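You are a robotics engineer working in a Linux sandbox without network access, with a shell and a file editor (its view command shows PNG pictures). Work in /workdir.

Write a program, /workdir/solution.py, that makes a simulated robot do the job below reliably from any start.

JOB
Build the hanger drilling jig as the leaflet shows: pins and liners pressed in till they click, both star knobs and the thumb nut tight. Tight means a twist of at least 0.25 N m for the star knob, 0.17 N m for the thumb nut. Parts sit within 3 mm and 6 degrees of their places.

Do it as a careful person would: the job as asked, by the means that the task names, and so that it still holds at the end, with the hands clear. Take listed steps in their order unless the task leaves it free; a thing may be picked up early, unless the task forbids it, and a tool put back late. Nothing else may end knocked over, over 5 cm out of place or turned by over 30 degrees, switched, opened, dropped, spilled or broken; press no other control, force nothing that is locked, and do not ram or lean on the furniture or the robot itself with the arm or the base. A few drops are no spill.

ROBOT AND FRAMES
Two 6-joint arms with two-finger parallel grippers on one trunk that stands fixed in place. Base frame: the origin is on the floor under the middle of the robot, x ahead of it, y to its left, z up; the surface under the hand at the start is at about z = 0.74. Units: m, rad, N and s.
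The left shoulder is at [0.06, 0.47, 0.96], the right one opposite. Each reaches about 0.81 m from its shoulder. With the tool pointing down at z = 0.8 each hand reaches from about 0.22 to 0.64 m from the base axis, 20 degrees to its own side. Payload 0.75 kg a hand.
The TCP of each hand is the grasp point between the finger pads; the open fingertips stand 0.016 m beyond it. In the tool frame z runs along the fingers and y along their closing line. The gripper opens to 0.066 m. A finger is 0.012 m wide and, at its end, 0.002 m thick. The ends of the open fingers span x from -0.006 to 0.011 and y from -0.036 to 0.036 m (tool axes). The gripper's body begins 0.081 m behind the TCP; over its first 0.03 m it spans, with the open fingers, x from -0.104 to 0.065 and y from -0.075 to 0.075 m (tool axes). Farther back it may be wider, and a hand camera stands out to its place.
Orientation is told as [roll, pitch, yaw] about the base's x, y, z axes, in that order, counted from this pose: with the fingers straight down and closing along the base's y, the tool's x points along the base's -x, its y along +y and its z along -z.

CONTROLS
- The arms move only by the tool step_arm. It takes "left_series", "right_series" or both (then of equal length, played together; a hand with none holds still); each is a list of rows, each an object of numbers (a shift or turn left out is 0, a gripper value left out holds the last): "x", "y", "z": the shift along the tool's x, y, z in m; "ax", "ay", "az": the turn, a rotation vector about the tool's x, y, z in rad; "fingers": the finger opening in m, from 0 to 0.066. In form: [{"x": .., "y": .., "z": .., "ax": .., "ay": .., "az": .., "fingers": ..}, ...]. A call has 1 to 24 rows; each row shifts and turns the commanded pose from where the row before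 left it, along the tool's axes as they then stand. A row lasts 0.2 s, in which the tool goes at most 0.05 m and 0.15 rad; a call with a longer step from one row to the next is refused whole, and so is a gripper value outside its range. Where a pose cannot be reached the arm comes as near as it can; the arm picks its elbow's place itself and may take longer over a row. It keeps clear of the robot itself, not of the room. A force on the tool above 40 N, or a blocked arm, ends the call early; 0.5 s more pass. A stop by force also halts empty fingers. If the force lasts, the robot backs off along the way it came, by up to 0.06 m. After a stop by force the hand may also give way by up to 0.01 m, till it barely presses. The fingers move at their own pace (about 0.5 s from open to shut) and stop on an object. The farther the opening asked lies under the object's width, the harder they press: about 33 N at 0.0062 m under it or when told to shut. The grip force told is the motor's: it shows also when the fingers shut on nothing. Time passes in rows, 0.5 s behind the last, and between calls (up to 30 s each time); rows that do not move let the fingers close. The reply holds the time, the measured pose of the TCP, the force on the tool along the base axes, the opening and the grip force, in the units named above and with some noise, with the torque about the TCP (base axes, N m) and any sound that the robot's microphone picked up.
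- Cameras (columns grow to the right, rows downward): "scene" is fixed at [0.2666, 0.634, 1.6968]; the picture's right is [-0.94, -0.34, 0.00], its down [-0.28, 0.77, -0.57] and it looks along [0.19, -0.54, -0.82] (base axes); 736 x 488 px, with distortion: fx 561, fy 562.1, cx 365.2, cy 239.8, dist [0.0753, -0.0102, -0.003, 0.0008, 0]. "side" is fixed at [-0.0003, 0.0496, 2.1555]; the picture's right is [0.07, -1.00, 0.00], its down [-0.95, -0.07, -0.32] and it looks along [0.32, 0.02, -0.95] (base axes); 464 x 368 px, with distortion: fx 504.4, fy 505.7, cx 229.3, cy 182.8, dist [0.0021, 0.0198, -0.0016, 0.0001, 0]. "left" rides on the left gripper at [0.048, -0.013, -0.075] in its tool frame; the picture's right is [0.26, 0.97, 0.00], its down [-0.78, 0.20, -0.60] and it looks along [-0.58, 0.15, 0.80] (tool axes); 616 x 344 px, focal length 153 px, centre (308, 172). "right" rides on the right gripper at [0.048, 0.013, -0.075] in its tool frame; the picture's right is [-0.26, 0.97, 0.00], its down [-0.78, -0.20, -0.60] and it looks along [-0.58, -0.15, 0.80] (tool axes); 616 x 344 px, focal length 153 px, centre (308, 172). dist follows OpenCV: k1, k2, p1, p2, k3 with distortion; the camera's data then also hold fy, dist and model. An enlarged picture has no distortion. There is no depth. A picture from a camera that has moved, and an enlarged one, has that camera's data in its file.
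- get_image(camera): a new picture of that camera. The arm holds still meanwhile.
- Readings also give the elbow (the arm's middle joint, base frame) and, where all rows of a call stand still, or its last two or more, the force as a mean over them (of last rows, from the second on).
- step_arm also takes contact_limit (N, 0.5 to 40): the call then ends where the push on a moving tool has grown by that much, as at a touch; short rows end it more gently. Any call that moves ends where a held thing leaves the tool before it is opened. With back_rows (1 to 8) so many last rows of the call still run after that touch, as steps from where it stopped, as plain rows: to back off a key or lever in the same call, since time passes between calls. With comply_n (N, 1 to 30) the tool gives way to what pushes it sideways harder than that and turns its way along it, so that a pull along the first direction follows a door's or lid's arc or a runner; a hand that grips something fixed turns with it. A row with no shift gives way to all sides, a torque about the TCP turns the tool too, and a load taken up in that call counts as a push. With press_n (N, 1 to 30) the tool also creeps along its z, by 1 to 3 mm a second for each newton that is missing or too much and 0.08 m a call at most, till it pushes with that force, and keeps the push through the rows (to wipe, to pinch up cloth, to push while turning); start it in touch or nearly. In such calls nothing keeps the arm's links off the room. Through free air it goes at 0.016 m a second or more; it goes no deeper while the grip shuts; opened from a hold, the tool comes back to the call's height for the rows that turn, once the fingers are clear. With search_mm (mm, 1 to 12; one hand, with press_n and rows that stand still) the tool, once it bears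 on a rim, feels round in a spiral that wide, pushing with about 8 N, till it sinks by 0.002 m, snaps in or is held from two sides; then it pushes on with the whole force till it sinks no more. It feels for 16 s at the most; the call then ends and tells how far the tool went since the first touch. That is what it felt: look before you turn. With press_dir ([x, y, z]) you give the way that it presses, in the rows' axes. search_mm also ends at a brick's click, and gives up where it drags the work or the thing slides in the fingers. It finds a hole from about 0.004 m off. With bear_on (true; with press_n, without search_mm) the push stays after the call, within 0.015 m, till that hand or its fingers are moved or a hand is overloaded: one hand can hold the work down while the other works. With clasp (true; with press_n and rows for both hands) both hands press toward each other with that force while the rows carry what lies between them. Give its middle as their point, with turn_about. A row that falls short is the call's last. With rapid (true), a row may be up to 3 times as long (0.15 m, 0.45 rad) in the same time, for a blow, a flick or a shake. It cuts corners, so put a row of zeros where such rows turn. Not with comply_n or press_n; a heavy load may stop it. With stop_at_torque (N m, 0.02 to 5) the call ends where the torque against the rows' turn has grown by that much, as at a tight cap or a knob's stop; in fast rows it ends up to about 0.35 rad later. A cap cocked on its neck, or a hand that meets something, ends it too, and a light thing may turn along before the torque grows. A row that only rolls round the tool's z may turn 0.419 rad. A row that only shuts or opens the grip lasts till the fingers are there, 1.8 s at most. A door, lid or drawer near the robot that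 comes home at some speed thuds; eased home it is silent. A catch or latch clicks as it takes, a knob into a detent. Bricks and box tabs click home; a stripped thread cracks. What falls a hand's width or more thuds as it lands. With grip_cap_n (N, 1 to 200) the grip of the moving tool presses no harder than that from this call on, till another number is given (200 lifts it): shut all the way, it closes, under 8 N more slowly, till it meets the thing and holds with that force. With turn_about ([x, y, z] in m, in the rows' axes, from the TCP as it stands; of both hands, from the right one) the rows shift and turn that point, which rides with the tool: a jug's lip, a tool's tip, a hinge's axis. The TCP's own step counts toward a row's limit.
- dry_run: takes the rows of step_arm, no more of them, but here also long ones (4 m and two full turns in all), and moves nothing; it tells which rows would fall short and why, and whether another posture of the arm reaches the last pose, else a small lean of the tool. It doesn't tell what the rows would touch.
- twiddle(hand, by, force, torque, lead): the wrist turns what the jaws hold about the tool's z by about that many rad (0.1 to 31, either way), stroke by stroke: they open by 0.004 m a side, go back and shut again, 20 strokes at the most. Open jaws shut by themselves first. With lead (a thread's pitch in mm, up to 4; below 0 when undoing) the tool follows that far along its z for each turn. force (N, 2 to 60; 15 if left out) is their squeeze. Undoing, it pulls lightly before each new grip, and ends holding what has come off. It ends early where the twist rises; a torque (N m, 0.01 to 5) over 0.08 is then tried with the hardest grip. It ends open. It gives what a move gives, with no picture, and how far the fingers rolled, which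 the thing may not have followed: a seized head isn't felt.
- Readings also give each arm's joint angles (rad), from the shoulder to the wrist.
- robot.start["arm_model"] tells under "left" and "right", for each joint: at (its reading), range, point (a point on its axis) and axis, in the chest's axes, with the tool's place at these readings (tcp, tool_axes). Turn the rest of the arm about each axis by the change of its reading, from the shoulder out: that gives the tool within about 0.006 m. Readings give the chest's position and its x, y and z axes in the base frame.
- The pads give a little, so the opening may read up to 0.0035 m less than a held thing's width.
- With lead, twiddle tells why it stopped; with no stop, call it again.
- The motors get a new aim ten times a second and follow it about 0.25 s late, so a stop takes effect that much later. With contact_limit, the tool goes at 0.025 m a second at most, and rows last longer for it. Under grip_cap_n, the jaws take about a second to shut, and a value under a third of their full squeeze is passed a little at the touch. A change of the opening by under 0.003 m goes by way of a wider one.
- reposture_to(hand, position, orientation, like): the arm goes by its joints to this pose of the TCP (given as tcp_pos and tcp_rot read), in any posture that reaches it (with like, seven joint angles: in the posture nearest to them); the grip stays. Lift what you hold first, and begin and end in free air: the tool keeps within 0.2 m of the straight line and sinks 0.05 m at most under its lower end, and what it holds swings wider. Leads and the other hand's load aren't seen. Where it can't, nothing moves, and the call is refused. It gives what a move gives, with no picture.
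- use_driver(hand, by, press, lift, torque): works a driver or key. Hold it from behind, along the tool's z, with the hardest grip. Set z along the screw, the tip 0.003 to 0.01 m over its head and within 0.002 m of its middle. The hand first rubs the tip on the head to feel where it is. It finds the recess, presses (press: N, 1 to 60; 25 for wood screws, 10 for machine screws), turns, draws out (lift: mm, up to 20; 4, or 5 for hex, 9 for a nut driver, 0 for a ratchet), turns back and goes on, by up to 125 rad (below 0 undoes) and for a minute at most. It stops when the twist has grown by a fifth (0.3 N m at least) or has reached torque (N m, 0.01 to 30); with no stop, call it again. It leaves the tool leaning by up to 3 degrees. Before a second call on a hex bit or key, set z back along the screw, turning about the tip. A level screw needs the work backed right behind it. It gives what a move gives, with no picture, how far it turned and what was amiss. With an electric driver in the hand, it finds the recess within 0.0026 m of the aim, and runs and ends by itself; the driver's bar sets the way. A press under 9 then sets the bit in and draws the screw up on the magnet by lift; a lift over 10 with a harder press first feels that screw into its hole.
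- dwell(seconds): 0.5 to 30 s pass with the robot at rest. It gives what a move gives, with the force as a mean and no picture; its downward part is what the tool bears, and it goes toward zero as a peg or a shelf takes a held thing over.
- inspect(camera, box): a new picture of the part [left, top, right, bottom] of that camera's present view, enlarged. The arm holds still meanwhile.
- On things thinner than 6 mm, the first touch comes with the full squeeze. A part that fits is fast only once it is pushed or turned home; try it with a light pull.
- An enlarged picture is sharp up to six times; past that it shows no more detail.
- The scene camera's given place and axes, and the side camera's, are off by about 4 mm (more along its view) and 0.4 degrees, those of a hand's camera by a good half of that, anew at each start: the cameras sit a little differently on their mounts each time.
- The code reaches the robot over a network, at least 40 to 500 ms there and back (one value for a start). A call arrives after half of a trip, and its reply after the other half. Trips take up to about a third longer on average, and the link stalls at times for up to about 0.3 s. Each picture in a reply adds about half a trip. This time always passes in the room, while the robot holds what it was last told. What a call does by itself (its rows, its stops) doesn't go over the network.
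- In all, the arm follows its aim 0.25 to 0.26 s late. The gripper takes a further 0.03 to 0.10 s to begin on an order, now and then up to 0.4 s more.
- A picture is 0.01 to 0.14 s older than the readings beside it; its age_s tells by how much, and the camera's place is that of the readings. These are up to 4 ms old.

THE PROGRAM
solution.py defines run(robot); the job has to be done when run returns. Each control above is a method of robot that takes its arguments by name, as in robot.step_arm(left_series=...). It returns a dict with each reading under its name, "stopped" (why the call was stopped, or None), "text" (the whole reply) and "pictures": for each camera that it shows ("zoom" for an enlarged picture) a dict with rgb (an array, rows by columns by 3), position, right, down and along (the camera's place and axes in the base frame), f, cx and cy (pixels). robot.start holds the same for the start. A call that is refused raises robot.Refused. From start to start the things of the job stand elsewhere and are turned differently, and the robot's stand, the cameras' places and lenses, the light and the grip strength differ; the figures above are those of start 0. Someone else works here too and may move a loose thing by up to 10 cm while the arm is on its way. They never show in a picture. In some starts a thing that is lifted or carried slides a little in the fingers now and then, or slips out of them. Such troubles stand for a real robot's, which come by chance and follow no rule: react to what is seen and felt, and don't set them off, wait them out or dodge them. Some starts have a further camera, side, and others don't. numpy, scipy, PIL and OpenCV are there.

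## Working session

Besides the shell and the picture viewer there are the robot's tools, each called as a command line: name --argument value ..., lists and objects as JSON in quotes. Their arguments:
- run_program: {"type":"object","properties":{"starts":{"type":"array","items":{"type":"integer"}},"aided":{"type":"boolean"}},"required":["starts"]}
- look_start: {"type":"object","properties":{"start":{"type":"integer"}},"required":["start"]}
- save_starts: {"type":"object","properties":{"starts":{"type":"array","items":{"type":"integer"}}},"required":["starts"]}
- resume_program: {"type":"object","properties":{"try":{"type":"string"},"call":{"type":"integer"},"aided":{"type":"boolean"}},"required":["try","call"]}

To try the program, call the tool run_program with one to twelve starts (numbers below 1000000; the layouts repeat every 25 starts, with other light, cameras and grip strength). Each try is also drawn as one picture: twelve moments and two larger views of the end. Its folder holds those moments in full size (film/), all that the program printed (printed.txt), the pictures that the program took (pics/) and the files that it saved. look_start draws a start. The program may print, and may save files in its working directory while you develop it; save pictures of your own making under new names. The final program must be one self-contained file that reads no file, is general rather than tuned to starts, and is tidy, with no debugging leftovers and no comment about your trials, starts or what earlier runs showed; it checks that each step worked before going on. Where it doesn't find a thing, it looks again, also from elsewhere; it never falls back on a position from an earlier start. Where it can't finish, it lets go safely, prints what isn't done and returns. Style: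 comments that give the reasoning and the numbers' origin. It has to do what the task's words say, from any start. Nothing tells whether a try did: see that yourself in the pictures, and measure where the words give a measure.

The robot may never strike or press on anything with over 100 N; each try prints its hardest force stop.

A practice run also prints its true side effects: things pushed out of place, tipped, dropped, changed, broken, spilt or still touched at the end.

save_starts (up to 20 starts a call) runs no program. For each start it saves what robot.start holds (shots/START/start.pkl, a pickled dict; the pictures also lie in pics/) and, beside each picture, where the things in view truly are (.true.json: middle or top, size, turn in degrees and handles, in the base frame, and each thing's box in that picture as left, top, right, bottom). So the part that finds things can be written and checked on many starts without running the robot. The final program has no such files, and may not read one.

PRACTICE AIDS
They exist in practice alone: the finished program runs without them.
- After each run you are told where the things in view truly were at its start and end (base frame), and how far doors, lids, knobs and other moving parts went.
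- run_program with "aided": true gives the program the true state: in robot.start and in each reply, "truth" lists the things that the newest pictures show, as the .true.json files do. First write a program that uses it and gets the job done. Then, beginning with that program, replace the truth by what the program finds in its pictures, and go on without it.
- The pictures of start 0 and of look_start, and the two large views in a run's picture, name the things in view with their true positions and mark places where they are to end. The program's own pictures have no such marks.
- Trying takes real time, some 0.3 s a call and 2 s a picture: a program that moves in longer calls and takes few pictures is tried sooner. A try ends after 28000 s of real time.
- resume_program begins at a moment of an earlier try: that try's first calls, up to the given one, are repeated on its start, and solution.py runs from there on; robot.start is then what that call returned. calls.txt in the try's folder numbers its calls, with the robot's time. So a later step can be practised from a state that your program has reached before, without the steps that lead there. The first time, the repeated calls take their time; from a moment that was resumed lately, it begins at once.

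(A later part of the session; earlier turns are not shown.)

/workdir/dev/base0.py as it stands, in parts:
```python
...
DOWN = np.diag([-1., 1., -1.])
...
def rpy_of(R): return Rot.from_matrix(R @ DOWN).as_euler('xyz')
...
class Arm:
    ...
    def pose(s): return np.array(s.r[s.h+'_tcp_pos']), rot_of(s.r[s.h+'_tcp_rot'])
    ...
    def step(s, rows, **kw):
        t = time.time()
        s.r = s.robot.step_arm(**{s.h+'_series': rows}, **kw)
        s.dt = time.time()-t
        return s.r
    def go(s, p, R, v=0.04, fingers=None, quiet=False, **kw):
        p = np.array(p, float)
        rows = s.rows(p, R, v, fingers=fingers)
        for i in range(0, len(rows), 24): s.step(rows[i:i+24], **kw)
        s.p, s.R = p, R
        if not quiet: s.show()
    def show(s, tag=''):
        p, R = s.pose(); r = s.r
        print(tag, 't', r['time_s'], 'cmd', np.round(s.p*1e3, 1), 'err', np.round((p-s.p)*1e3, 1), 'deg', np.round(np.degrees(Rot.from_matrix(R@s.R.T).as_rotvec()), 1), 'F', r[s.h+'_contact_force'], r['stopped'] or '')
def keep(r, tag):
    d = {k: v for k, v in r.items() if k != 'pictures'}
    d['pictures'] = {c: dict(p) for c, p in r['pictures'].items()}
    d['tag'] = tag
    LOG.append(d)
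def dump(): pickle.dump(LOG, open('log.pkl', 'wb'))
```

run_program --starts '[0]'

```text
start 0: the program ran to its end; ended at 53 s after 36 calls; force stops 0; side effects: none; picture: runs/005_start0/film.png
truly, at the start (base frame, m): backing strip middle [0.374, 0.149, 0.746], turned 105.0 degrees; guide plate middle [0.585, 0.393, 0.758], turned 172.0 degrees; riser block middle [0.379, 0.369, 0.764], turned -1.0 degrees; thick washer middle [0.341, -0.191, 0.744], turned -39.0 degrees; drill bushing middle [0.685, -0.151, 0.756], turned -58.0 degrees; riser block middle [0.449, 0.238, 0.764], turned -5.0 degrees; thick washer middle [0.471, 0.107, 0.744], turned -178.0 degrees; drill bushing middle [0.553, -0.25, 0.758], turned 35.0 degrees; keeper bar middle [0.521, -0.019, 0.751], turned 94.0 degrees; stop pin middle [0.686, 0.212, 0.76], turned 21.0 degrees; star knob middle [0.399, -0.116, 0.754], turned 56.0 degrees; brass liner middle [0.427, -0.03, 0.75], turned -120.0 degrees; stop pin middle [0.492, -0.205, 0.76], turned 67.0 degrees; star knob middle [0.348, -0.05, 0.754], turned -97.0 degrees; brass liner middle [0.613, -0.19, 0.75], turned -50.0 degrees; thumb nut middle [0.409, 0.038, 0.749], turned -148.0 degrees
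truly, at the end (base frame, m): backing strip middle [0.374, 0.149, 0.746], turned 105.0 degrees; guide plate middle [0.585, 0.393, 0.758], turned 172.0 degrees; riser block middle [0.379, 0.369, 0.764], turned -1.0 degrees; thick washer middle [0.341, -0.191, 0.744], turned -39.0 degrees; drill bushing middle [0.685, -0.151, 0.756], turned -58.0 degrees; riser block middle [0.449, 0.238, 0.764], turned -5.0 degrees; thick washer middle [0.471, 0.107, 0.744], turned -178.0 degrees; drill bushing middle [0.553, -0.25, 0.758], turned 35.0 degrees; keeper bar middle [0.521, -0.019, 0.751], turned 94.0 degrees; stop pin middle [0.686, 0.212, 0.76], turned 21.0 degrees; star knob middle [0.399, -0.116, 0.754], turned 56.0 degrees; brass liner middle [0.427, -0.03, 0.75], turned -120.0 degrees; star knob middle [0.348, -0.05, 0.754], turned -97.0 degrees; brass liner middle [0.613, -0.19, 0.75], turned -50.0 degrees; thumb nut middle [0.409, 0.038, 0.749], turned -148.0 degrees; scrap tray middle [0.42, -0.33, 0.754], turned -90.0 degrees
2] F [13.4, -11.4, 2.1] 
 t 22.7 cmd [550. 130. 900.] err [-15.   -3.8   6. ] deg [-0.1  0.6  0.1] F [-8.0, 4.2, 0.4] 
 t 25.7 cmd [450. 130. 950.] err [-8.5 -0.7 -1.6] deg [0.2 0.9 0.1] F [13.0, -10.1, 1.8] 
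 t 27.2 cmd [550. 130. 900.] err [-15.1   0.2   5.5] deg [-0.1  0.6  0.2] F [-14.0, 10.7, -1.0] 
 t 28.4 cmd [450. 130. 950.] err [-10.7   3.3  -0.4] deg [ 0.2  0.8 -0. ] F [12.3, -9.2, 1.5] 
 t 29.8 cmd [550. 130. 900.] err [-15.4  -3.8   3.4] deg [-0.   0.6  0.1] F [-9.7, 6.1, -0.2] 
 t 31.1 cmd [450. 130. 950.] err [-9.7 -3.4 -3.3] deg [ 0.2  0.8 -0.1] F [12.1, -10.1, 2.0] 
 t 32.4 cmd [550. 130. 900.] err [-14.9  -2.5   6.3] deg [-0.1  0.6  0.2] F [-8.2, 6.1, -0.2] 
 t 33.8 cmd [450. 130. 950.] err [-16.3  -3.7  -0.3] deg [ 0.2  0.8 -0.1] F [11.2, -10.4, 1.4] 
z steps
 t 34.7 cmd [450. 130. 940.] err [-16.5  -3.4   2.5] deg [0.  0.7 0. ] F [9.8, -7.9, 1.3] 
 t 35.5 cmd [450. 130. 930.] err [-17.1  -3.1   4.7] deg [-0.1  0.5  0. ] F [8.3, -7.2, 1.3] 
 t 36.4 cmd [450. 130. 920.] err [-16.6  -3.6   8.6] deg [-0.4  0.2  0. ] F [5.8, -4.8, 2.4] 
 t 37.2 cmd [450. 130. 910.] err [-17.2  -2.9  10.5] deg [-0.5  0.   0. ] F [3.7, -2.9, 2.8] 
dwell t 39.9 cmd [450. 130. 910.] err [-17.4  -2.6   9.9] deg [-0.5  0.1  0. ] F [3.1, -3.1, 2.1] 
 t 40.7 cmd [450. 130. 920.] err [-20.3  -0.3   0. ] deg [ 0.3  0.9 -0. ] F [-6.8, 5.3, -3.4] 
 t 41.5 cmd [450. 130. 930.] err [-20.8   0.4  -4.7] deg [ 0.6  1.3 -0. ] F [-2.5, 2.2, -5.2] 
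 t 42.3 cmd [450. 130. 940.] err [-21.4   0.9  -7.5] deg [ 0.8  1.5 -0. ] F [-1.2, 0.0, -4.2] 
 t 43.1 cmd [450. 130. 950.] err [-21.2   1.   -7.6] deg [ 0.8  1.5 -0. ] F [-0.6, 0.2, -4.3] 
x steps
 t 44.0 cmd [455. 130. 950.] err [-21.7  -1.8   3.4] deg [ 0.1  0.7 -0. ] F [-8.2, 5.8, -2.9] 
 t 44.8 cmd [460. 130. 950.] err [-21.7  -0.5   7.5] deg [-0.2  0.4  0. ] F [-11.9, 9.1, -3.0] 
 t 45.6 cmd [465. 130. 950.] err [-21.1  -0.5   7.5] deg [-0.2  0.5  0. ] F [-11.9, 10.2, -2.9] 
 t 46.4 cmd [460. 130. 950.] err [-15.7  -0.6   5.5] deg [-0.2  0.4  0. ] F [8.2, -6.6, 2.6] 
 t 47.2 cmd [455. 130. 950.] err [-13.5   1.6  -0.2] deg [0.3 0.9 0.3] F [13.4, -10.7, 1.7] 
 t 48.1 cmd [450. 130. 950.] err [-15.    0.6   0.3] deg [0.3 0.9 0.2] F [12.5, -10.8, 0.8] 
still
 t 49.7 cmd [450. 130. 950.] err [-15.4   0.9   0. ] deg [0.3 0.9 0.2] F [12.2, -10.0, 1.1] 
 t 51.3 cmd [450. 130. 950.] err [-15.7   0.9   0.1] deg [0.3 0.9 0.1] F [11.3, -10.4, 1.2] 
 t 52.9 cmd [450. 130. 950.] err [-15.9   0.9   0.2] deg [0.3 0.9 0.1] F [10.6, -8.6, 0.4]
```

```bash
cd /workdir; head -n 32 runs/005*/printed.txt | cut -c1-700
```

```text
 t 1.8 cmd [ 300. -350. 1050.] err [ 1.6 -0.7 -0.3] deg [ 0.5 -0.2 -0.2] F [5.3, 3.7, 3.1] 
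{'stopped': None, 'text': 'every row is in reach', 'every row is in reach': '', 'pictures': {}}
 t 5.0 cmd [450. 130. 950.] err [-4.1 -3.   0.2] deg [ 0.2  0.4 -0.2] F [-11.0, 9.2, -2.5] 
every row is in reach
left hand would fall short: row 1 (row 1: the arm is stretched; short by 0.83 m and 0.0 rad; no clear posture reaches the last pose from here)
dwell t 7.8 cmd [450. 130. 950.] err [-3.1 -3.3  0.8] deg [ 0.1  0.3 -0.2] F [-9.9, 8.1, -2.7] 
 t 10.6 cmd [550. 130. 900.] err [-15.5  -4.2   5.2] deg [-0.1  0.6  0. ] F [-7.5, 5.3, -0.2] 
 t 13.6 cmd [450. 130. 950.] err [-9.6  1.  -1.1] deg [0.2 0.9 0.2] F [13.0, -9.6, 1.5] 
 t 16.7 cmd [550. 130. 900.] err [-15.1  -3.9   4.7] deg [-0.1  0.6  0.1] F [-8.3, 4.7, 0.8] 
 t 19.7 cmd [450. 130. 950.] err [-8.9  0.1 -2.5] deg [0.2 0.9 0.2] F [13.4, -11.4, 2.1] 
 t 22.7 cmd [550. 130. 900.] err [-15.   -3.8   6. ] deg [-0.1  0.6  0.1] F [-8.0, 4.2, 0.4] 
 t 25.7 cmd [450. 130. 950.] err [-8.5 -0.7 -1.6] deg [0.2 0.9 0.1] F [13.0, -10.1, 1.8] 
 t 27.2 cmd [550. 130. 900.] err [-15.1   0.2   5.5] deg [-0.1  0.6  0.2] F [-14.0, 10.7, -1.0] 
 t 28.4 cmd [450. 130. 950.] err [-10.7   3.3  -0.4] deg [ 0.2  0.8 -0. ] F [12.3, -9.2, 1.5] 
 t 29.8 cmd [550. 130. 900.] err [-15.4  -3.8   3.4] deg [-0.   0.6  0.1] F [-9.7, 6.1, -0.2] 
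 t 31.1 cmd [450. 130. 950.] err [-9.7 -3.4 -3.3] deg [ 0.2  0.8 -0.1] F [12.1, -10.1, 2.0] 
 t 32.4 cmd [550. 130. 900.] err [-14.9  -2.5   6.3] deg [-0.1  0.6  0.2] F [-8.2, 6.1, -0.2] 
 t 33.8 cmd [450. 130. 950.] err [-16.3  -3.7  -0.3] deg [ 0.2  0.8 -0.1] F [11.2, -10.4, 1.4] 
z steps
 t 34.7 cmd [450. 130. 940.] err [-16.5  -3.4   2.5] deg [0.  0.7 0. ] F [9.8, -7.9, 1.3] 
 t 35.5 cmd [450. 130. 930.] err [-17.1  -3.1   4.7] deg [-0.1  0.5  0. ] F [8.3, -7.2, 1.3] 
 t 36.4 cmd [450. 130. 920.] err [-16.6  -3.6   8.6] deg [-0.4  0.2  0. ] F [5.8, -4.8, 2.4] 
 t 37.2 cmd [450. 130. 910.] err [-17.2  -2.9  10.5] deg [-0.5  0.   0. ] F [3.7, -2.9, 2.8] 
dwell t 39.9 cmd [450. 130. 910.] err [-17.4  -2.6   9.9] deg [-0.5  0.1  0. ] F [3.1, -3.1, 2.1] 
 t 40.7 cmd [450. 130. 920.] err [-20.3  -0.3   0. ] deg [ 0.3  0.9 -0. ] F [-6.8, 5.3, -3.4] 
 t 41.5 cmd [450. 130. 930.] err [-20.8   0.4  -4.7] deg [ 0.6  1.3 -0. ] F [-2.5, 2.2, -5.2] 
 t 42.3 cmd [450. 130. 940.] err [-21.4   0.9  -7.5] deg [ 0.8  1.5 -0. ] F [-1.2, 0.0, -4.2] 
 t 43.1 cmd [450. 130. 950.] err [-21.2   1.   -7.6] deg [ 0.8  1.5 -0. ] F [-0.6, 0.2, -4.3] 
x steps
 t 44.0 cmd [455. 130. 950.] err [-21.7  -1.8   3.4] deg [ 0.1  0.7 -0. ] F [-8.2, 5.8, -2.9] 
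 t 44.8 cmd [460. 130. 950.] err [-21.7  -0.5   7.5] deg [-0.2  0.4  0. ] F [-11.9, 9.1, -3.0] 
 t 45.6 cmd [465. 130. 950.] err [-21.1  -0.5   7.5] deg [-0.2  0.5  0. ] F [-11.9, 10.2, -2.9] 
```

```bash
cd /workdir; cat dev/base0.py > solution.py; cat >> solution.py <<'EOF'
def run(robot):
    L = Arm(robot, 'left'); Rr = Arm(robot, 'right')
    Rr.go([0.3,-0.35,1.05], DOWN)
    def margin(key, sgn):
        lo, hi = 0.0, 0.4096
        for i in range(11):
            m = (lo+hi)/2
            t = robot.dry_run(left_series=[{key: sgn*m}])['text']
            if 'every row' in t: lo = m
            else: hi = m
        return round(lo*1e3,1)
    def rep():
        t=time.time()
        print('   margin x', margin('x',-1), 'q', L.r['left_joint angles'], 'real', round(time.time()-t,1))
    L.go([0.45,0.13,0.95], DOWN, v=0.02); rep()
    L.step([{}]); L.show(); rep()
    L.go([0.55,0.13,0.90], DOWN); rep()
    L.step([{}]); L.show(); rep()
    L.go([0.45,0.13,0.95], DOWN); rep()
    L.step([{}]); L.show(); rep()
    L.go([0.55,0.13,0.90], DOWN); rep()
    L.go([0.45,0.13,0.95], DOWN); rep()
    L.go([0.45,0.13,0.91], DOWN); rep()
    L.go([0.45,0.13,0.95], DOWN); rep()
    L.go([0.455,0.13,0.95], DOWN); rep()
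    L.go([0.45,0.13,0.95], DOWN); rep()
EOF
```

```text
(no output)
```

run_program --starts '[0]'

```text
start 0: the program ran to its end; ended at 31 s after 145 calls; force stops 0; side effects: none; picture: runs/006_start0/film.png
truly, at the start (base frame, m): backing strip middle [0.374, 0.149, 0.746], turned 105.0 degrees; guide plate middle [0.585, 0.393, 0.758], turned 172.0 degrees; riser block middle [0.379, 0.369, 0.764], turned -1.0 degrees; thick washer middle [0.341, -0.191, 0.744], turned -39.0 degrees; drill bushing middle [0.685, -0.151, 0.756], turned -58.0 degrees; riser block middle [0.449, 0.238, 0.764], turned -5.0 degrees; thick washer middle [0.471, 0.107, 0.744], turned -178.0 degrees; drill bushing middle [0.553, -0.25, 0.758], turned 35.0 degrees; keeper bar middle [0.521, -0.019, 0.751], turned 94.0 degrees; stop pin middle [0.686, 0.212, 0.76], turned 21.0 degrees; star knob middle [0.399, -0.116, 0.754], turned 56.0 degrees; brass liner middle [0.427, -0.03, 0.75], turned -120.0 degrees; stop pin middle [0.492, -0.205, 0.76], turned 67.0 degrees; star knob middle [0.348, -0.05, 0.754], turned -97.0 degrees; brass liner middle [0.613, -0.19, 0.75], turned -50.0 degrees; thumb nut middle [0.409, 0.038, 0.749], turned -148.0 degrees
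truly, at the end (base frame, m): backing strip middle [0.374, 0.149, 0.746], turned 105.0 degrees; guide plate middle [0.585, 0.393, 0.758], turned 172.0 degrees; riser block middle [0.379, 0.369, 0.764], turned -1.0 degrees; thick washer middle [0.341, -0.191, 0.744], turned -39.0 degrees; drill bushing middle [0.685, -0.151, 0.756], turned -58.0 degrees; riser block middle [0.449, 0.238, 0.764], turned -5.0 degrees; thick washer middle [0.471, 0.107, 0.744], turned -178.0 degrees; drill bushing middle [0.553, -0.25, 0.758], turned 35.0 degrees; keeper bar middle [0.521, -0.019, 0.751], turned 94.0 degrees; stop pin middle [0.686, 0.212, 0.76], turned 21.0 degrees; star knob middle [0.399, -0.116, 0.754], turned 56.0 degrees; brass liner middle [0.427, -0.03, 0.75], turned -120.0 degrees; star knob middle [0.348, -0.05, 0.754], turned -97.0 degrees; brass liner middle [0.613, -0.19, 0.75], turned -50.0 degrees; thumb nut middle [0.409, 0.038, 0.749], turned -148.0 degrees; scrap tray middle [0.42, -0.33, 0.754], turned -90.0 degrees
 t 1.8 cmd [ 300. -350. 1050.] err [ 1.2 -0.5  0. ] deg [ 0.5 -0.2 -0.2] F [5.2, 3.7, 3.2] 
 t 4.8 cmd [450. 130. 950.] err [-3.9 -2.8  0.4] deg [-0.   0.4  0.2] F [-11.1, 9.1, -2.4] 
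   margin x 73.0 q [0.724, 0.599, 0.0, 1.051, 0.005, 1.497, 0.726] real 3.5
 t 6.8 cmd [450. 130. 950.] err [-2.7 -3.4  0.6] deg [-0.1  0.3  0.2] F [-10.3, 8.5, -2.8] 
   margin x 73.0 q [0.724, 0.602, 0.0, 1.045, 0.005, 1.496, 0.726] real 2.4
 t 9.4 cmd [550. 130. 900.] err [-15.6  -2.7   7.3] deg [-0.1  0.5  0.3] F [-11.3, 8.3, -1.4] 
   margin x 3.4 q [0.623, 1.061, 0.0, 0.333, 0.007, 1.752, 0.628] real 3.2
 t 11.4 cmd [550. 130. 900.] err [-15.2  -2.9   7.7] deg [-0.2  0.4  0.3] F [-11.5, 6.9, -0.1] 
   margin x 3.4 q [0.623, 1.063, 0.0, 0.33, 0.007, 1.754, 0.628] real 3.3
 t 14.1 cmd [450. 130. 950.] err [-11.6  -4.1  -0.3] deg [ 0.1  0.7 -0. ] F [11.2, -10.4, 2.2] 
   margin x 83.8 q [0.735, 0.585, 0.0, 1.08, 0.007, 1.489, 0.733] real 3.5
 t 16.1 cmd [450. 130. 950.] err [-12.6  -3.4  -0.6] deg [ 0.2  0.8 -0. ] F [12.5, -10.2, 1.0] 
   margin x 83.8 q [0.735, 0.581, 0.0, 1.087, 0.007, 1.487, 0.735] real 2.9
 t 18.6 cmd [550. 130. 900.] err [-16.9  -0.2   3. ] deg [-0.1  0.6  0.4] F [-15.3, 9.3, -1.7] 
   margin x 6.0 q [0.621, 1.016, 0.0, 0.438, 0.007, 1.696, 0.628] real 2.7
 t 21.1 cmd [450. 130. 950.] err [-12.6   2.1  -2.2] deg [ 0.1  0.7 -0. ] F [11.5, -9.3, 1.0] 
   margin x 86.8 q [0.728, 0.564, 0.0, 1.121, 0.007, 1.468, 0.726] real 3.0
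 t 23.1 cmd [450. 130. 910.] err [-11.3   0.5  10. ] deg [-0.8 -0.3  0.1] F [1.5, -0.8, 3.8] 
   margin x 100.0 q [0.728, 0.571, 0.0, 1.203, 0.007, 1.356, 0.728] real 2.3
 t 25.2 cmd [450. 130. 950.] err [-13.9   3.2  -6.7] deg [0.7 1.3 0.2] F [0.1, 0.7, -4.6] 
   margin x 84.8 q [0.728, 0.571, 0.0, 1.124, 0.007, 1.473, 0.73] real 3.0
 t 27.2 cmd [455. 130. 950.] err [-16.1   0.4   2.5] deg [0.1 0.7 0.2] F [-7.5, 7.1, -4.5] 
   margin x 79.8 q [0.728, 0.571, 0.0, 1.094, 0.007, 1.489, 0.73] real 2.7
 t 29.2 cmd [450. 130. 950.] err [-10.6  -0.1   2.1] deg [-0.1  0.5  0.2] F [8.7, -8.2, 2.9] 
   margin x 84.4 q [0.728, 0.571, 0.0, 1.096, 0.007, 1.482, 0.73] real 2.7
```

```bash
cd /workdir; cat > dev/util.py <<'EOF'
import json,glob,pickle,numpy as np,cv2
from PIL import Image
def truth(i):
    seen={}
    for f in glob.glob(f'/workdir/shots/{i}/pics/*.true.json'):
        for t in json.load(open(f))['things']:
            seen[(t['name'],tuple(t['centre']))]=t
    return list(seen.values())
def start(i): return pickle.load(open(f'/workdir/shots/{i}/start.pkl','rb'))
def project(p,X):
    R=np.array([p['right'],p['down'],p['along']]); c=(np.asarray(X)-np.array(p['position']))@R.T
    x=c[...,0]/c[...,2]; y=c[...,1]/c[...,2]
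    if 'dist' in p:
        k1,k2,p1,p2,k3=p['dist']; r2=x*x+y*y; g=1+k1*r2+k2*r2*r2+k3*r2**3
        x,y=x*g+2*p1*x*y+p2*(r2+2*x*x), y*g+p1*(r2+2*y*y)+2*p2*x*y
    return np.stack([p['f']*x+p['cx'],p.get('fy',p['f'])*y+p['cy']],-1)
def ortho(p,z=0.75,x0=0.15,x1=0.85,y0=-0.55,y1=0.55,res=0.002):
    xs=np.arange(x1,x0,-res); ys=np.arange(y1,y0,-res)
    X=np.stack(np.broadcast_arrays(xs[:,None],ys[None,:],z),-1)
    uv=project(p,X).astype(np.float32)
    return cv2.remap(p['rgb'],uv[...,0],uv[...,1],cv2.INTER_LINEAR)
EOF
python3 - <<'EOF'
import sys; sys.path.insert(0,'dev')
from util import *
res=0.0028
tiles=[]
for i in range(20):
    s=start(i); o=ortho(s['pictures']['side'],res=res).copy()
    px=lambda x,y:(int((0.55-y)/res),int((0.85-x)/res))
    for sy in(0.47,-0.47):
        for r,c in((0.6,(0,255,0)),(0.7,(255,255,0))):
            cv2.circle(o,px(0.06,sy),int(r/res),c,1)
    cv2.putText(o,str(i),(5,20),0,0.7,(255,255,255),2)
    tiles.append(o)
W=np.vstack([np.hstack(tiles[r*4:r*4+4]) for r in range(5)])
Image.fromarray(W).save('pics/reach.png'); print(W.shape)
EOF
```

```text
(1250, 1572, 3)
```

View /workdir/pics/reach.png

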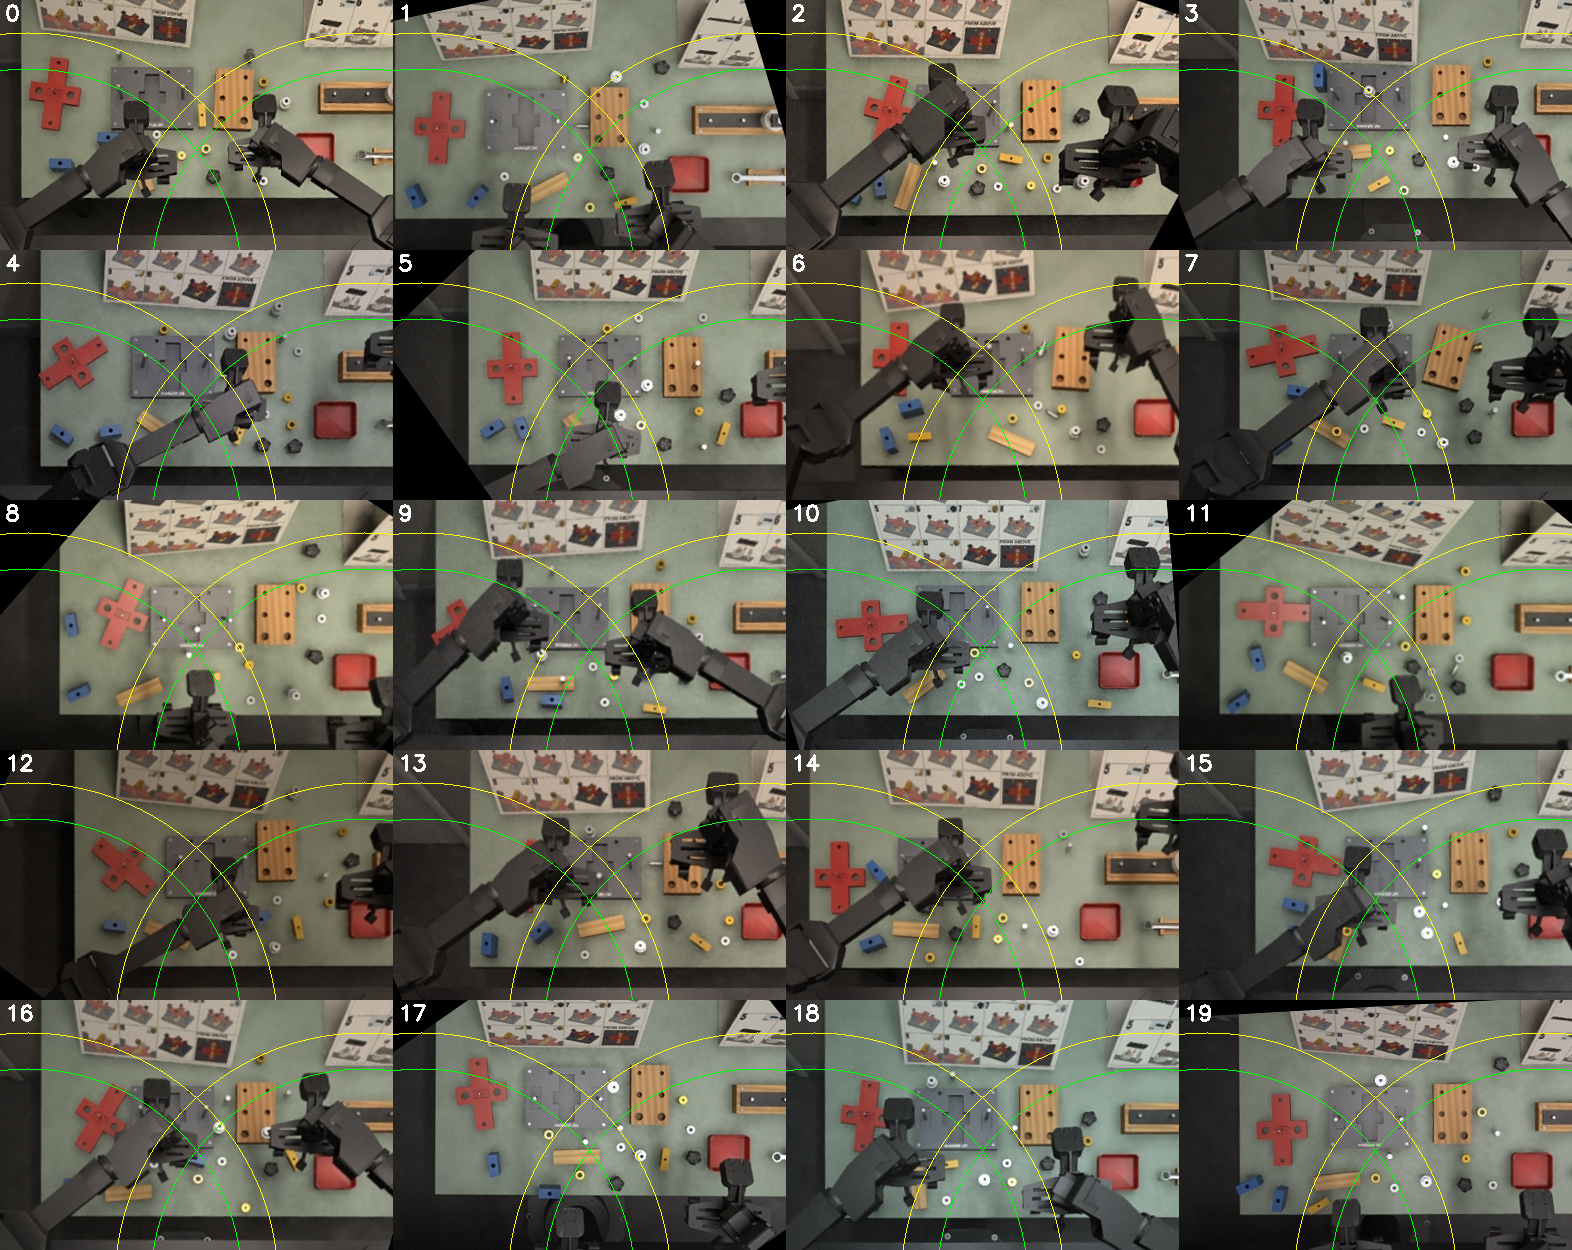

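```bash
cd /workdir; cat > dev/kin.py <<'EOF'
def rx(a): c,s=np.cos(a),np.sin(a); return np.array([[1,0,0],[0,c,-s],[0,s,c]])
def ry(a): c,s=np.cos(a),np.sin(a); return np.array([[c,0,s],[0,1,0],[-s,0,c]])
def rz(a): c,s=np.cos(a),np.sin(a); return np.array([[c,-s,0],[s,c,0],[0,0,1]])
SIDE={'left':1,'right':-1}
UP=np.hypot(.3,.06); BEND=np.arctan2(.06,.3); FORE=.3; HAND=.2
FL=np.array([[0,0,1.],[0,1,0],[-1,0,0]])  # tool axes in the hand frame (x along the hand)
def fk(h,q):
    s=SIDE[h]
    R=rz(-s*q[0])@ry(q[1]); p=np.array([.06,.47*s,.96])+R@[.06,0,.3]
    R=R@ry(q[2]-np.pi/2); p=p+R@[FORE,0,0]
    R=R@rx(-s*q[3])@ry(q[4])@rx(-s*q[5])
    return p+R@[HAND,0,0], R@FL
def ik(h,p,R):
    s=SIDE[h]
    w=p-HAND*R[:,2]-[.06,.47*s,.96]
    az=np.arctan2(w[1],w[0]); r=np.hypot(w[0],w[1]); d=np.linalg.norm(w)
    c=(d*d-UP*UP-FORE*FORE)/(2*UP*FORE)
    if abs(c)>1: return None
    e=np.arccos(c)
    q1=np.arctan2(r,w[2])-np.arctan2(FORE*np.sin(e),UP+FORE*c)-BEND
    q2=e+BEND
    M=(rz(az)@ry(q1+q2-np.pi/2)).T@R@FL.T
    q4=np.arccos(np.clip(M[0,0],-1,1)); a=np.arctan2(M[1,0],-M[2,0]); b=np.arctan2(M[0,1],M[0,2])
    return np.array([-s*az,q1,q2,-s*a,q4,-s*b])
def lean(yaw,tilt): return rz(yaw)@ry(-tilt)@DOWN
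def q_of(r,h): return np.delete(np.array(r[h+'_joint angles']),2)
EOF
cat dev/base0.py dev/kin.py > /tmp/t.py; cat >> /tmp/t.py <<'EOF'
for i in range(6):
  s=pickle.load(open(f'/workdir/shots/{i}/start.pkl','rb'))
  for h in SIDE:
    q=np.delete(s['arm_model'][h]['at'],2)
    p,R=fk(h,q)
    print(h,np.round((p-s[h+'_tcp_pos'])*1e3,1),np.round(rpy_of(R)-s[h+'_tcp_rot'],3),np.round(ik(h,p,R)-q,4), s[h+'_tcp_rot'], np.round(s['arm_model'][h]['axis'][4],2), np.round(s['arm_model'][h]['axis'][6],2))
EOF
python3 /tmp/t.py
```

```text
left [ 0.1 -0.2 -0.5] [ 0.    -0.    -0.002] [ 0. -0.  0. -0. -0.  0.] [0.018, 0.014, 0.0] [-0.5   0.85 -0.16] [ 0.01 -0.02  1.  ]
right [ 0.1  0.3 -0.6] [0.    0.001 0.001] [ 0.  0. -0. -0.  0.  0.] [-0.016, 0.014, 0.002] [ 0.62  0.77 -0.16] [-0.01 -0.02 -1.  ]
left [ 0.2 -0.4 -0.2] [ 0.001  0.001 -0.   ] [-0. -0.  0. -0.  0.  0.] [0.015, 0.014, -0.003] [-0.64  0.76 -0.04] [ 0.01 -0.02  1.  ]
right [-0.   0.4 -0.7] [0.001 0.    0.002] [ 0. -0.  0.  0. -0. -0.] [-0.018, 0.014, 0.005] [0.59 0.8  0.12] [-0.01 -0.02 -1.  ]
left [ 0.2 -0.3 -0.4] [ 0.     0.001 -0.001] [-0.  0. -0. -0.  0.  0.] [0.017, 0.014, -0.002] [-0.62  0.78  0.08] [ 0.01 -0.02  1.  ]
right [ 0.1  0.3 -0.5] [-0.001 -0.     0.002] [ 0. -0.  0.  0. -0.  0.] [-0.017, 0.011, 0.003] [0.5  0.86 0.09] [-0.01 -0.02 -1.  ]
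left [ 0.1 -0.4 -0.2] [-0.     0.    -0.002] [ 0.  0.  0. -0. -0.  0.] [0.019, 0.016, -0.003] [-0.59  0.8   0.07] [ 0.02 -0.02  1.  ]
right [ 0.1  0.1 -0.4] [-0.    -0.001 -0.   ] [ 0. -0.  0.  0. -0.  0.] [-0.011, 0.018, 0.002] [ 0.83  0.55 -0.11] [-0.02 -0.01 -1.  ]
left [ 0.1 -0.6 -0.6] [ 0.     0.001 -0.002] [ 0. -0.  0.  0. -0.  0.] [0.021, 0.012, -0.005] [-0.45  0.87 -0.2 ] [ 0.01 -0.02  1.  ]
right [ 0.4  0.2 -0.6] [0.001 0.001 0.001] [0. 0. 0. 0. 0. 0.] [-0.005, 0.018, 0.002] [ 0.94  0.32 -0.07] [-0.02 -0.   -1.  ]
left [ 0.2 -0.4 -0.5] [ 0.001  0.001 -0.   ] [-0.  0. -0. -0.  0. -0.] [0.021, 0.01, -0.009] [-0.43  0.9  -0.09] [ 0.01 -0.02  1.  ]
right [ 0.4  0.2 -0.2] [ 0.     0.002 -0.   ] [ 0.  0. -0. -0.  0.  0.] [-0.007, 0.017, 0.002] [0.9  0.4  0.19] [-0.02 -0.01 -1.  ]
```

```bash
cd /workdir; cat dev/base0.py dev/kin.py > solution.py; cat >> solution.py <<'EOF'
def run(robot):
    L = Arm(robot, 'left'); Rr = Arm(robot, 'right')
    def rep(A,p,R):
        t=time.time()
        A.r=robot.reposture_to(hand=A.h, position=list(map(float,p)), orientation=list(map(float,rpy_of(R))))
        A.p,A.R=np.array(p,float),R
        show(A,'rep')
    def show(A,tag=''):
        qm=ik(A.h,*A.pose()); qc=ik(A.h,A.p,A.R)
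        print(tag,A.r['time_s'],'q',np.round((qm-q0)*1e3).astype(int),'e',np.round((qm-qc)*1e3).astype(int),'F',A.r[A.h+'_contact_force'],A.r[A.h+'_ft_torque'])
    q0=np.zeros(6)
    rep(Rr,[0.3,-0.35,1.05], DOWN)
    print(Rr.r['text'][:200])
    P=np.array([0.50,0.10,0.92]); R0=lean(-0.5,0.5)
    q0=ik('left',P,R0); print(q0)
    rep(L,P,R0)
    def goq(q,n=1):
        p,R=fk('left',q); L.go(p,R,quiet=True); show(L)
    q=q0.copy()
    for d,n in((0.008,5),(-0.008,9),(0.008,5)):
        for i in range(n):
            q=q+d*np.array([1,1,1,2,1,2]); goq(q)
    L.r=robot.dwell(seconds=5); show(L,'dwell')
    rep(L,P,R0)
    rep(L,P,R0)
    for d in (0.05,-0.05,0.02,-0.02):
        q=q0+d*np.array([1,1,-1,1,1,1]); goq(q)
EOF
```

```text
(no output)
```

run_program --starts '[0]'

```text
start 0: the program ran to its end; ended at 31 s after 28 calls; force stops 0; side effects: none; picture: runs/007_start0/film.png
truly, at the start (base frame, m): backing strip middle [0.374, 0.149, 0.746], turned 105.0 degrees; guide plate middle [0.585, 0.393, 0.758], turned 172.0 degrees; riser block middle [0.379, 0.369, 0.764], turned -1.0 degrees; thick washer middle [0.341, -0.191, 0.744], turned -39.0 degrees; drill bushing middle [0.685, -0.151, 0.756], turned -58.0 degrees; riser block middle [0.449, 0.238, 0.764], turned -5.0 degrees; thick washer middle [0.471, 0.107, 0.744], turned -178.0 degrees; drill bushing middle [0.553, -0.25, 0.758], turned 35.0 degrees; keeper bar middle [0.521, -0.019, 0.751], turned 94.0 degrees; stop pin middle [0.686, 0.212, 0.76], turned 21.0 degrees; star knob middle [0.399, -0.116, 0.754], turned 56.0 degrees; brass liner middle [0.427, -0.03, 0.75], turned -120.0 degrees; stop pin middle [0.492, -0.205, 0.76], turned 67.0 degrees;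 star knob middle [0.348, -0.05, 0.754], turned -97.0 degrees; brass liner middle [0.613, -0.19, 0.75], turned -50.0 degrees; thumb nut middle [0.409, 0.038, 0.749], turned -148.0 degrees
truly, at the end (base frame, m): backing strip middle [0.374, 0.149, 0.746], turned 105.0 degrees; guide plate middle [0.585, 0.393, 0.758], turned 172.0 degrees; riser block middle [0.379, 0.369, 0.764], turned -1.0 degrees; thick washer middle [0.341, -0.191, 0.744], turned -39.0 degrees; drill bushing middle [0.685, -0.151, 0.756], turned -58.0 degrees; riser block middle [0.449, 0.238, 0.764], turned -5.0 degrees; thick washer middle [0.471, 0.107, 0.744], turned -178.0 degrees; drill bushing middle [0.553, -0.25, 0.758], turned 35.0 degrees; keeper bar middle [0.521, -0.019, 0.751], turned 94.0 degrees; stop pin middle [0.686, 0.212, 0.76], turned 21.0 degrees; star knob middle [0.399, -0.116, 0.754], turned 56.0 degrees; brass liner middle [0.427, -0.03, 0.75], turned -120.0 degrees; stop pin middle [0.492, -0.205, 0.76], turned 67.0 degrees; star knob middle [0.348, -0.05, 0.754], turned -97.0 degrees; brass liner middle [0.613, -0.19, 0.75], turned -50.0 degrees; thumb nut middle [0.409, 0.038, 0.749], turned -148.0 degrees
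7  2  1  6 12] e [ 5  7  2  1  6 12] F [1.4, -1.9, 3.8] [-0.01, 0.09, 0.12]
 4.1 q [ 5 15  7 13 12 13] e [-3  7 -1 -3  4 -3] F [1.7, -1.1, 2.6] [0.04, -0.12, -0.08]
 5.0 q [ 7 24 18 34 20 17] e [ -9   8   2   2   4 -15] F [2.8, -0.1, 3.2] [0.07, -0.12, -0.12]
 5.9 q [19 34 30 45 23 50] e [-5 10  6 -3 -1  2] F [-2.2, 1.9, 2.6] [-0.01, -0.12, -0.08]
 6.7 q [24 36 42 61 27 60] e [-8  4 10 -3 -5 -4] F [1.8, 0.3, 3.0] [0.03, -0.08, -0.07]
 7.5 q [35 45 44 73 42 77] e [-5  5  4 -7  2 -3] F [0.4, -0.4, 2.8] [-0.01, -0.12, -0.11]
 8.4 q [34 46 47 68 34 64] e [ 2 14 15  4  2  0] F [-1.4, 0.2, 0.0] [-0.03, 0.07, 0.09]
 9.2 q [32 45 47 47 28 59] e [ 8 21 23 -1  4 11] F [-3.9, 3.1, -3.5] [-0.06, 0.15, 0.11]
 10.0 q [23 45 41 31 15 37] e [ 7 29 25 -1 -1  5] F [-0.8, -0.1, -4.9] [0.05, 0.07, -0.04]
 10.8 q [15 43 28 15 14 24] e [ 7 35 20 -1  6  8] F [-0.2, -0.9, -4.3] [0.0, 0.13, 0.13]
 11.6 q [ 5 37 16  3  6  7] e [ 5 37 16  3  6  7] F [-0.7, -1.6, -5.3] [-0.01, 0.16, 0.15]
 12.6 q [ -5  25  10  -8  -2 -23] e [ 3 33 18  8  6 -7] F [0.9, -2.3, -5.2] [0.02, 0.12, 0.05]
 13.4 q [-10  20  -1 -35  -9 -23] e [ 6 36 15 -3  7  9] F [1.0, -1.9, -4.0] [-0.01, 0.12, 0.05]
 14.2 q [-18  16 -13 -45 -14 -42] e [ 6 40 11  3 10  6] F [-0.9, -0.1, -5.2] [-0.07, 0.09, 0.12]
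 15.2 q [-25   8 -23 -64 -21 -57] e [ 7 40  9  0 11  7] F [1.7, -1.1, -4.6] [-0.03, 0.14, 0.09]
 16.1 q [-25   6 -24 -49 -18 -55] e [-1 30  0 -1  6 -7] F [1.8, -1.3, -0.9] [0.03, -0.11, -0.09]
 17.0 q [-20   6 -20 -39 -10 -32] e [-4 22 -4 -7  6  0] F [6.0, -5.1, 2.5] [0.13, -0.05, -0.08]
 17.8 q [-12   6  -8 -19  -5 -14] e [-4 14  0 -3  3  2] F [3.6, -2.1, 1.5] [0.05, -0.08, -0.1]
 18.6 q [-6  9  0 -2  0 -1] e [-6  9  0 -2  0 -1] F [2.1, -0.1, 3.3] [0.02, -0.04, -0.03]
 19.4 q [ 5 21  8  4  7 23] e [ -3  13   0 -12  -1   7] F [1.2, -0.8, 3.2] [0.14, -0.03, -0.08]
dwell 25.1 q [ 5 21 14  6  6 20] e [ -3  13   6 -10  -2   4] F [1.1, 0.6, 2.1] [0.13, -0.02, -0.04]
rep 25.9 q [ 5 22 13  6  6  1] e [ 5 22 13  6  6  1] F [-4.5, 3.1, -2.5] [-0.06, 0.01, 0.1]
rep 26.7 q [ 5 22 13  6  7  1] e [ 5 22 13  6  7  1] F [-3.9, 3.0, -1.6] [-0.09, -0.03, 0.04]
 27.6 q [ 47  54 -21  48  42  44] e [-3  4 29 -2 -8 -6] F [-8.4, 7.7, 0.1] [0.04, -0.13, -0.1]
 28.8 q [-50 -21  68 -52 -56 -42] e [ 0 29 18 -2 -6  8] F [11.2, -9.0, -1.4] [0.0, 0.13, 0.05]
 29.8 q [18 27  7 14 13 17] e [-2  7 27 -6 -7 -3] F [-10.0, 8.3, -0.4] [-0.01, -0.12, -0.13]
 30.7 q [-18  21  15 -15 -15 -16] e [ 2 41 -5  5  5  4] F [9.5, -10.2, -1.6] [-0.02, 0.17, 0.12]
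```

```bash
cd /workdir; head -n 22 runs/007*/printed.txt | cut -c1-200
```

```text
rep 1.4 q [ 471 -282 1916    0 1523  468] e [ 7 18 -2  0  0  5] F [5.3, 4.3, 2.9] [0.04, -0.05, -0.12]
time_s: 1.4
left_tcp_pos: [0.2627, 0.1247, 1.094]
left_tcp_rot: [0.021, 0.012, 0.0]
left_contact_force: [-0.2, 0.8, 0.0]
left_ft_torque: [0.05, 0.13, -0.01]
left_width: 0.0661
left_grip_force: 0.1
lef
[ 0.73862621  0.50527921  1.39812309 -0.16575644  0.75707657  0.33132572]
rep 3.3 q [ 5  7  2  1  6 12] e [ 5  7  2  1  6 12] F [1.4, -1.9, 3.8] [-0.01, 0.09, 0.12]
 4.1 q [ 5 15  7 13 12 13] e [-3  7 -1 -3  4 -3] F [1.7, -1.1, 2.6] [0.04, -0.12, -0.08]
 5.0 q [ 7 24 18 34 20 17] e [ -9   8   2   2   4 -15] F [2.8, -0.1, 3.2] [0.07, -0.12, -0.12]
 5.9 q [19 34 30 45 23 50] e [-5 10  6 -3 -1  2] F [-2.2, 1.9, 2.6] [-0.01, -0.12, -0.08]
 6.7 q [24 36 42 61 27 60] e [-8  4 10 -3 -5 -4] F [1.8, 0.3, 3.0] [0.03, -0.08, -0.07]
 7.5 q [35 45 44 73 42 77] e [-5  5  4 -7  2 -3] F [0.4, -0.4, 2.8] [-0.01, -0.12, -0.11]
 8.4 q [34 46 47 68 34 64] e [ 2 14 15  4  2  0] F [-1.4, 0.2, 0.0] [-0.03, 0.07, 0.09]
 9.2 q [32 45 47 47 28 59] e [ 8 21 23 -1  4 11] F [-3.9, 3.1, -3.5] [-0.06, 0.15, 0.11]
 10.0 q [23 45 41 31 15 37] e [ 7 29 25 -1 -1  5] F [-0.8, -0.1, -4.9] [0.05, 0.07, -0.04]
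 10.8 q [15 43 28 15 14 24] e [ 7 35 20 -1  6  8] F [-0.2, -0.9, -4.3] [0.0, 0.13, 0.13]
 11.6 q [ 5 37 16  3  6  7] e [ 5 37 16  3  6  7] F [-0.7, -1.6, -5.3] [-0.01, 0.16, 0.15]
 12.6 q [ -5  25  10  -8  -2 -23] e [ 3 33 18  8  6 -7] F [0.9, -2.3, -5.2] [0.02, 0.12, 0.05]
```

```bash
cd /workdir; cat >> dev/kin.py <<'EOF'
def project(p,X):
    R=np.array([p['right'],p['down'],p['along']]); c=(np.asarray(X)-np.array(p['position']))@R.T
    x=c[...,0]/c[...,2]; y=c[...,1]/c[...,2]
    if 'dist' in p:
        k1,k2,p1,p2,k3=p['dist']; r2=x*x+y*y; g=1+k1*r2+k2*r2*r2+k3*r2**3
        x,y=x*g+2*p1*x*y+p2*(r2+2*x*x), y*g+p1*(r2+2*y*y)+2*p2*x*y
    return np.stack([p['f']*x+p['cx'],p.get('fy',p['f'])*y+p['cy']],-1)
def rep(A,p,R):
    A.r=A.robot.reposture_to(hand=A.h, position=list(map(float,p)), orientation=list(map(float,rpy_of(R))))
    A.p,A.R=np.array(p,float),R
def zoom_at(robot,cam,pic,X,k,tag,r=None):
    H,W=pic['rgb'].shape[:2]; u,v=project(pic,X); w,h=W/k/2,H/k/2
    u=np.clip(u,w,W-w); v=np.clip(v,h,H-h)
    z=robot.inspect(camera=cam,box=[int(u-w),int(v-h),int(u+w),int(v+h)])
    d=dict(r or {}); d.update(z); keep(d,tag); return z['pictures']['zoom']
EOF
cat dev/base0.py dev/kin.py > solution.py; cat >> solution.py <<'EOF'
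def run(robot):
    L = Arm(robot, 'left'); Rr = Arm(robot, 'right')
    keep(robot.start,'start')
    rep(Rr,[0.2,-0.75,1.0], lean(-1.0,0)); rep(L,[0.2,0.75,1.0], lean(1.0,0))
    T=robot.start['truth']
    P={t['name']:t for t in T}
    for cam in('scene','side'):
        r=robot.get_image(camera=cam); keep(r,cam); pic=r['pictures'][cam]
        for tag,X,k in(('base',[.575,.125,.76],4.5),('plate',[.585,.393,.75],5),('mid',[.44,-.03,.75],6),('far',[.6,-.19,.75],6),('riser',[.41,.2,.75],6),('base2',[.575,.125,.76],6)):
            zoom_at(robot,cam,pic,X,k,cam+'_'+tag)
    # low views from the hands
    for A,tag,X,yaw in((Rr,'knob',[.348,-.05,.754],0.6),(Rr,'nut',[.409,.038,.749],0.6),(Rr,'liner',[.427,-.03,.75],0.7),(Rr,'keeper',[.521,-.019,.751],0.9),(Rr,'pin',[.492,-.205,.76],0.3),(Rr,'bush',[.553,-.25,.758],0.3),(Rr,'washer',[.341,-.191,.744],0.5)):
        X=np.array(X); u=np.array([np.cos(yaw),np.sin(yaw),0])
        p=X-0.07*u; p[2]=0.835
        rep(A,p,lean(yaw,0.55))
        r=robot.get_image(camera=A.h); keep({**A.r,**r},tag+'_full')
        zoom_at(robot,A.h,r['pictures'][A.h],X,5,tag,A.r)
    rep(Rr,[0.3,-0.45,1.0], lean(0,0))
    for A,tag,X,yaw in((L,'stud',[.575,.205,.80],-0.5),(L,'cstud',[.585,.393,.76],-0.1)):
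        X=np.array(X); u=np.array([np.cos(yaw),np.sin(yaw),0])
        p=X-0.07*u; p[2]=X[2]+0.075
        rep(A,p+[0,0,0.06],lean(yaw,0.55))
        rep(A,p,lean(yaw,0.55))
        r=robot.get_image(camera=A.h); keep({**A.r,**r},tag+'_full')
        zoom_at(robot,A.h,r['pictures'][A.h],X,3,tag,A.r)
        rep(A,p+[0,0,0.06],lean(yaw,0.55))
    dump()
EOF
```

```text
(no output)
```

run_program --starts '[0]' --aided true

```text
start 0: the program ran to its end; ended at 38 s after 48 calls; force stops 0; side effects: none; picture: runs/008_start0/film.png
truly, at the start (base frame, m): backing strip middle [0.374, 0.149, 0.746], turned 105.0 degrees; guide plate middle [0.585, 0.393, 0.758], turned 172.0 degrees; riser block middle [0.379, 0.369, 0.764], turned -1.0 degrees; thick washer middle [0.341, -0.191, 0.744], turned -39.0 degrees; drill bushing middle [0.685, -0.151, 0.756], turned -58.0 degrees; riser block middle [0.449, 0.238, 0.764], turned -5.0 degrees; thick washer middle [0.471, 0.107, 0.744], turned -178.0 degrees; drill bushing middle [0.553, -0.25, 0.758], turned 35.0 degrees; keeper bar middle [0.521, -0.019, 0.751], turned 94.0 degrees; stop pin middle [0.686, 0.212, 0.76], turned 21.0 degrees; star knob middle [0.399, -0.116, 0.754], turned 56.0 degrees; brass liner middle [0.427, -0.03, 0.75], turned -120.0 degrees; stop pin middle [0.492, -0.205, 0.76], turned 67.0 degrees; star knob middle [0.348, -0.05, 0.754], turned -97.0 degrees; brass liner middle [0.613, -0.19, 0.75], turned -50.0 degrees; thumb nut middle [0.409, 0.038, 0.749], turned -148.0 degrees
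truly, at the end (base frame, m): backing strip middle [0.374, 0.149, 0.746], turned 105.0 degrees; guide plate middle [0.585, 0.393, 0.758], turned 172.0 degrees; riser block middle [0.379, 0.369, 0.764], turned -1.0 degrees; thick washer middle [0.341, -0.191, 0.744], turned -39.0 degrees; drill bushing middle [0.685, -0.151, 0.756], turned -58.0 degrees; riser block middle [0.449, 0.238, 0.764], turned -5.0 degrees; thick washer middle [0.471, 0.107, 0.744], turned -178.0 degrees; drill bushing middle [0.553, -0.25, 0.758], turned 35.0 degrees; keeper bar middle [0.521, -0.019, 0.751], turned 94.0 degrees; stop pin middle [0.686, 0.212, 0.76], turned 21.0 degrees; star knob middle [0.399, -0.116, 0.754], turned 56.0 degrees; brass liner middle [0.427, -0.03, 0.75], turned -120.0 degrees; stop pin middle [0.492, -0.205, 0.76], turned 67.0 degrees; star knob middle [0.348, -0.05, 0.754], turned -97.0 degrees; brass liner middle [0.613, -0.19, 0.75], turned -50.0 degrees; thumb nut middle [0.409, 0.038, 0.749], turned -148.0 degrees
```

```bash
cd /workdir; cat >> dev/util.py <<'EOF'
def load(run):
    L=pickle.load(open(glob.glob(f'/workdir/runs/{run}*/log.pkl')[0],'rb'))
    return L
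def pic(e): return list(e['pictures'].values())[0]
def sheet(ims,cols,name,scale=1):
    h=max(i.shape[0] for i in ims); w=max(i.shape[1] for i in ims)
    rows=(len(ims)+cols-1)//cols
    W=np.zeros((rows*h,cols*w,3),np.uint8)
    for k,i in enumerate(ims): W[(k//cols)*h:(k//cols)*h+i.shape[0],(k%cols)*w:(k%cols)*w+i.shape[1]]=i
    if scale!=1: W=cv2.resize(W,None,fx=scale,fy=scale,interpolation=cv2.INTER_AREA if scale<1 else cv2.INTER_CUBIC)
    Image.fromarray(W).save('/workdir/pics/'+name+'.png')
EOF
python3 - <<'EOF'
import sys; sys.path.insert(0,'dev')
from util import *
L=load('008'); D={e['tag']:pic(e) for e in L}
sheet([D[k]['rgb'] for k in ['knob','nut','liner','keeper','pin','bush','washer','stud','cstud','stud_full']],2,'close')
EOF
```

```text
(no output)
```

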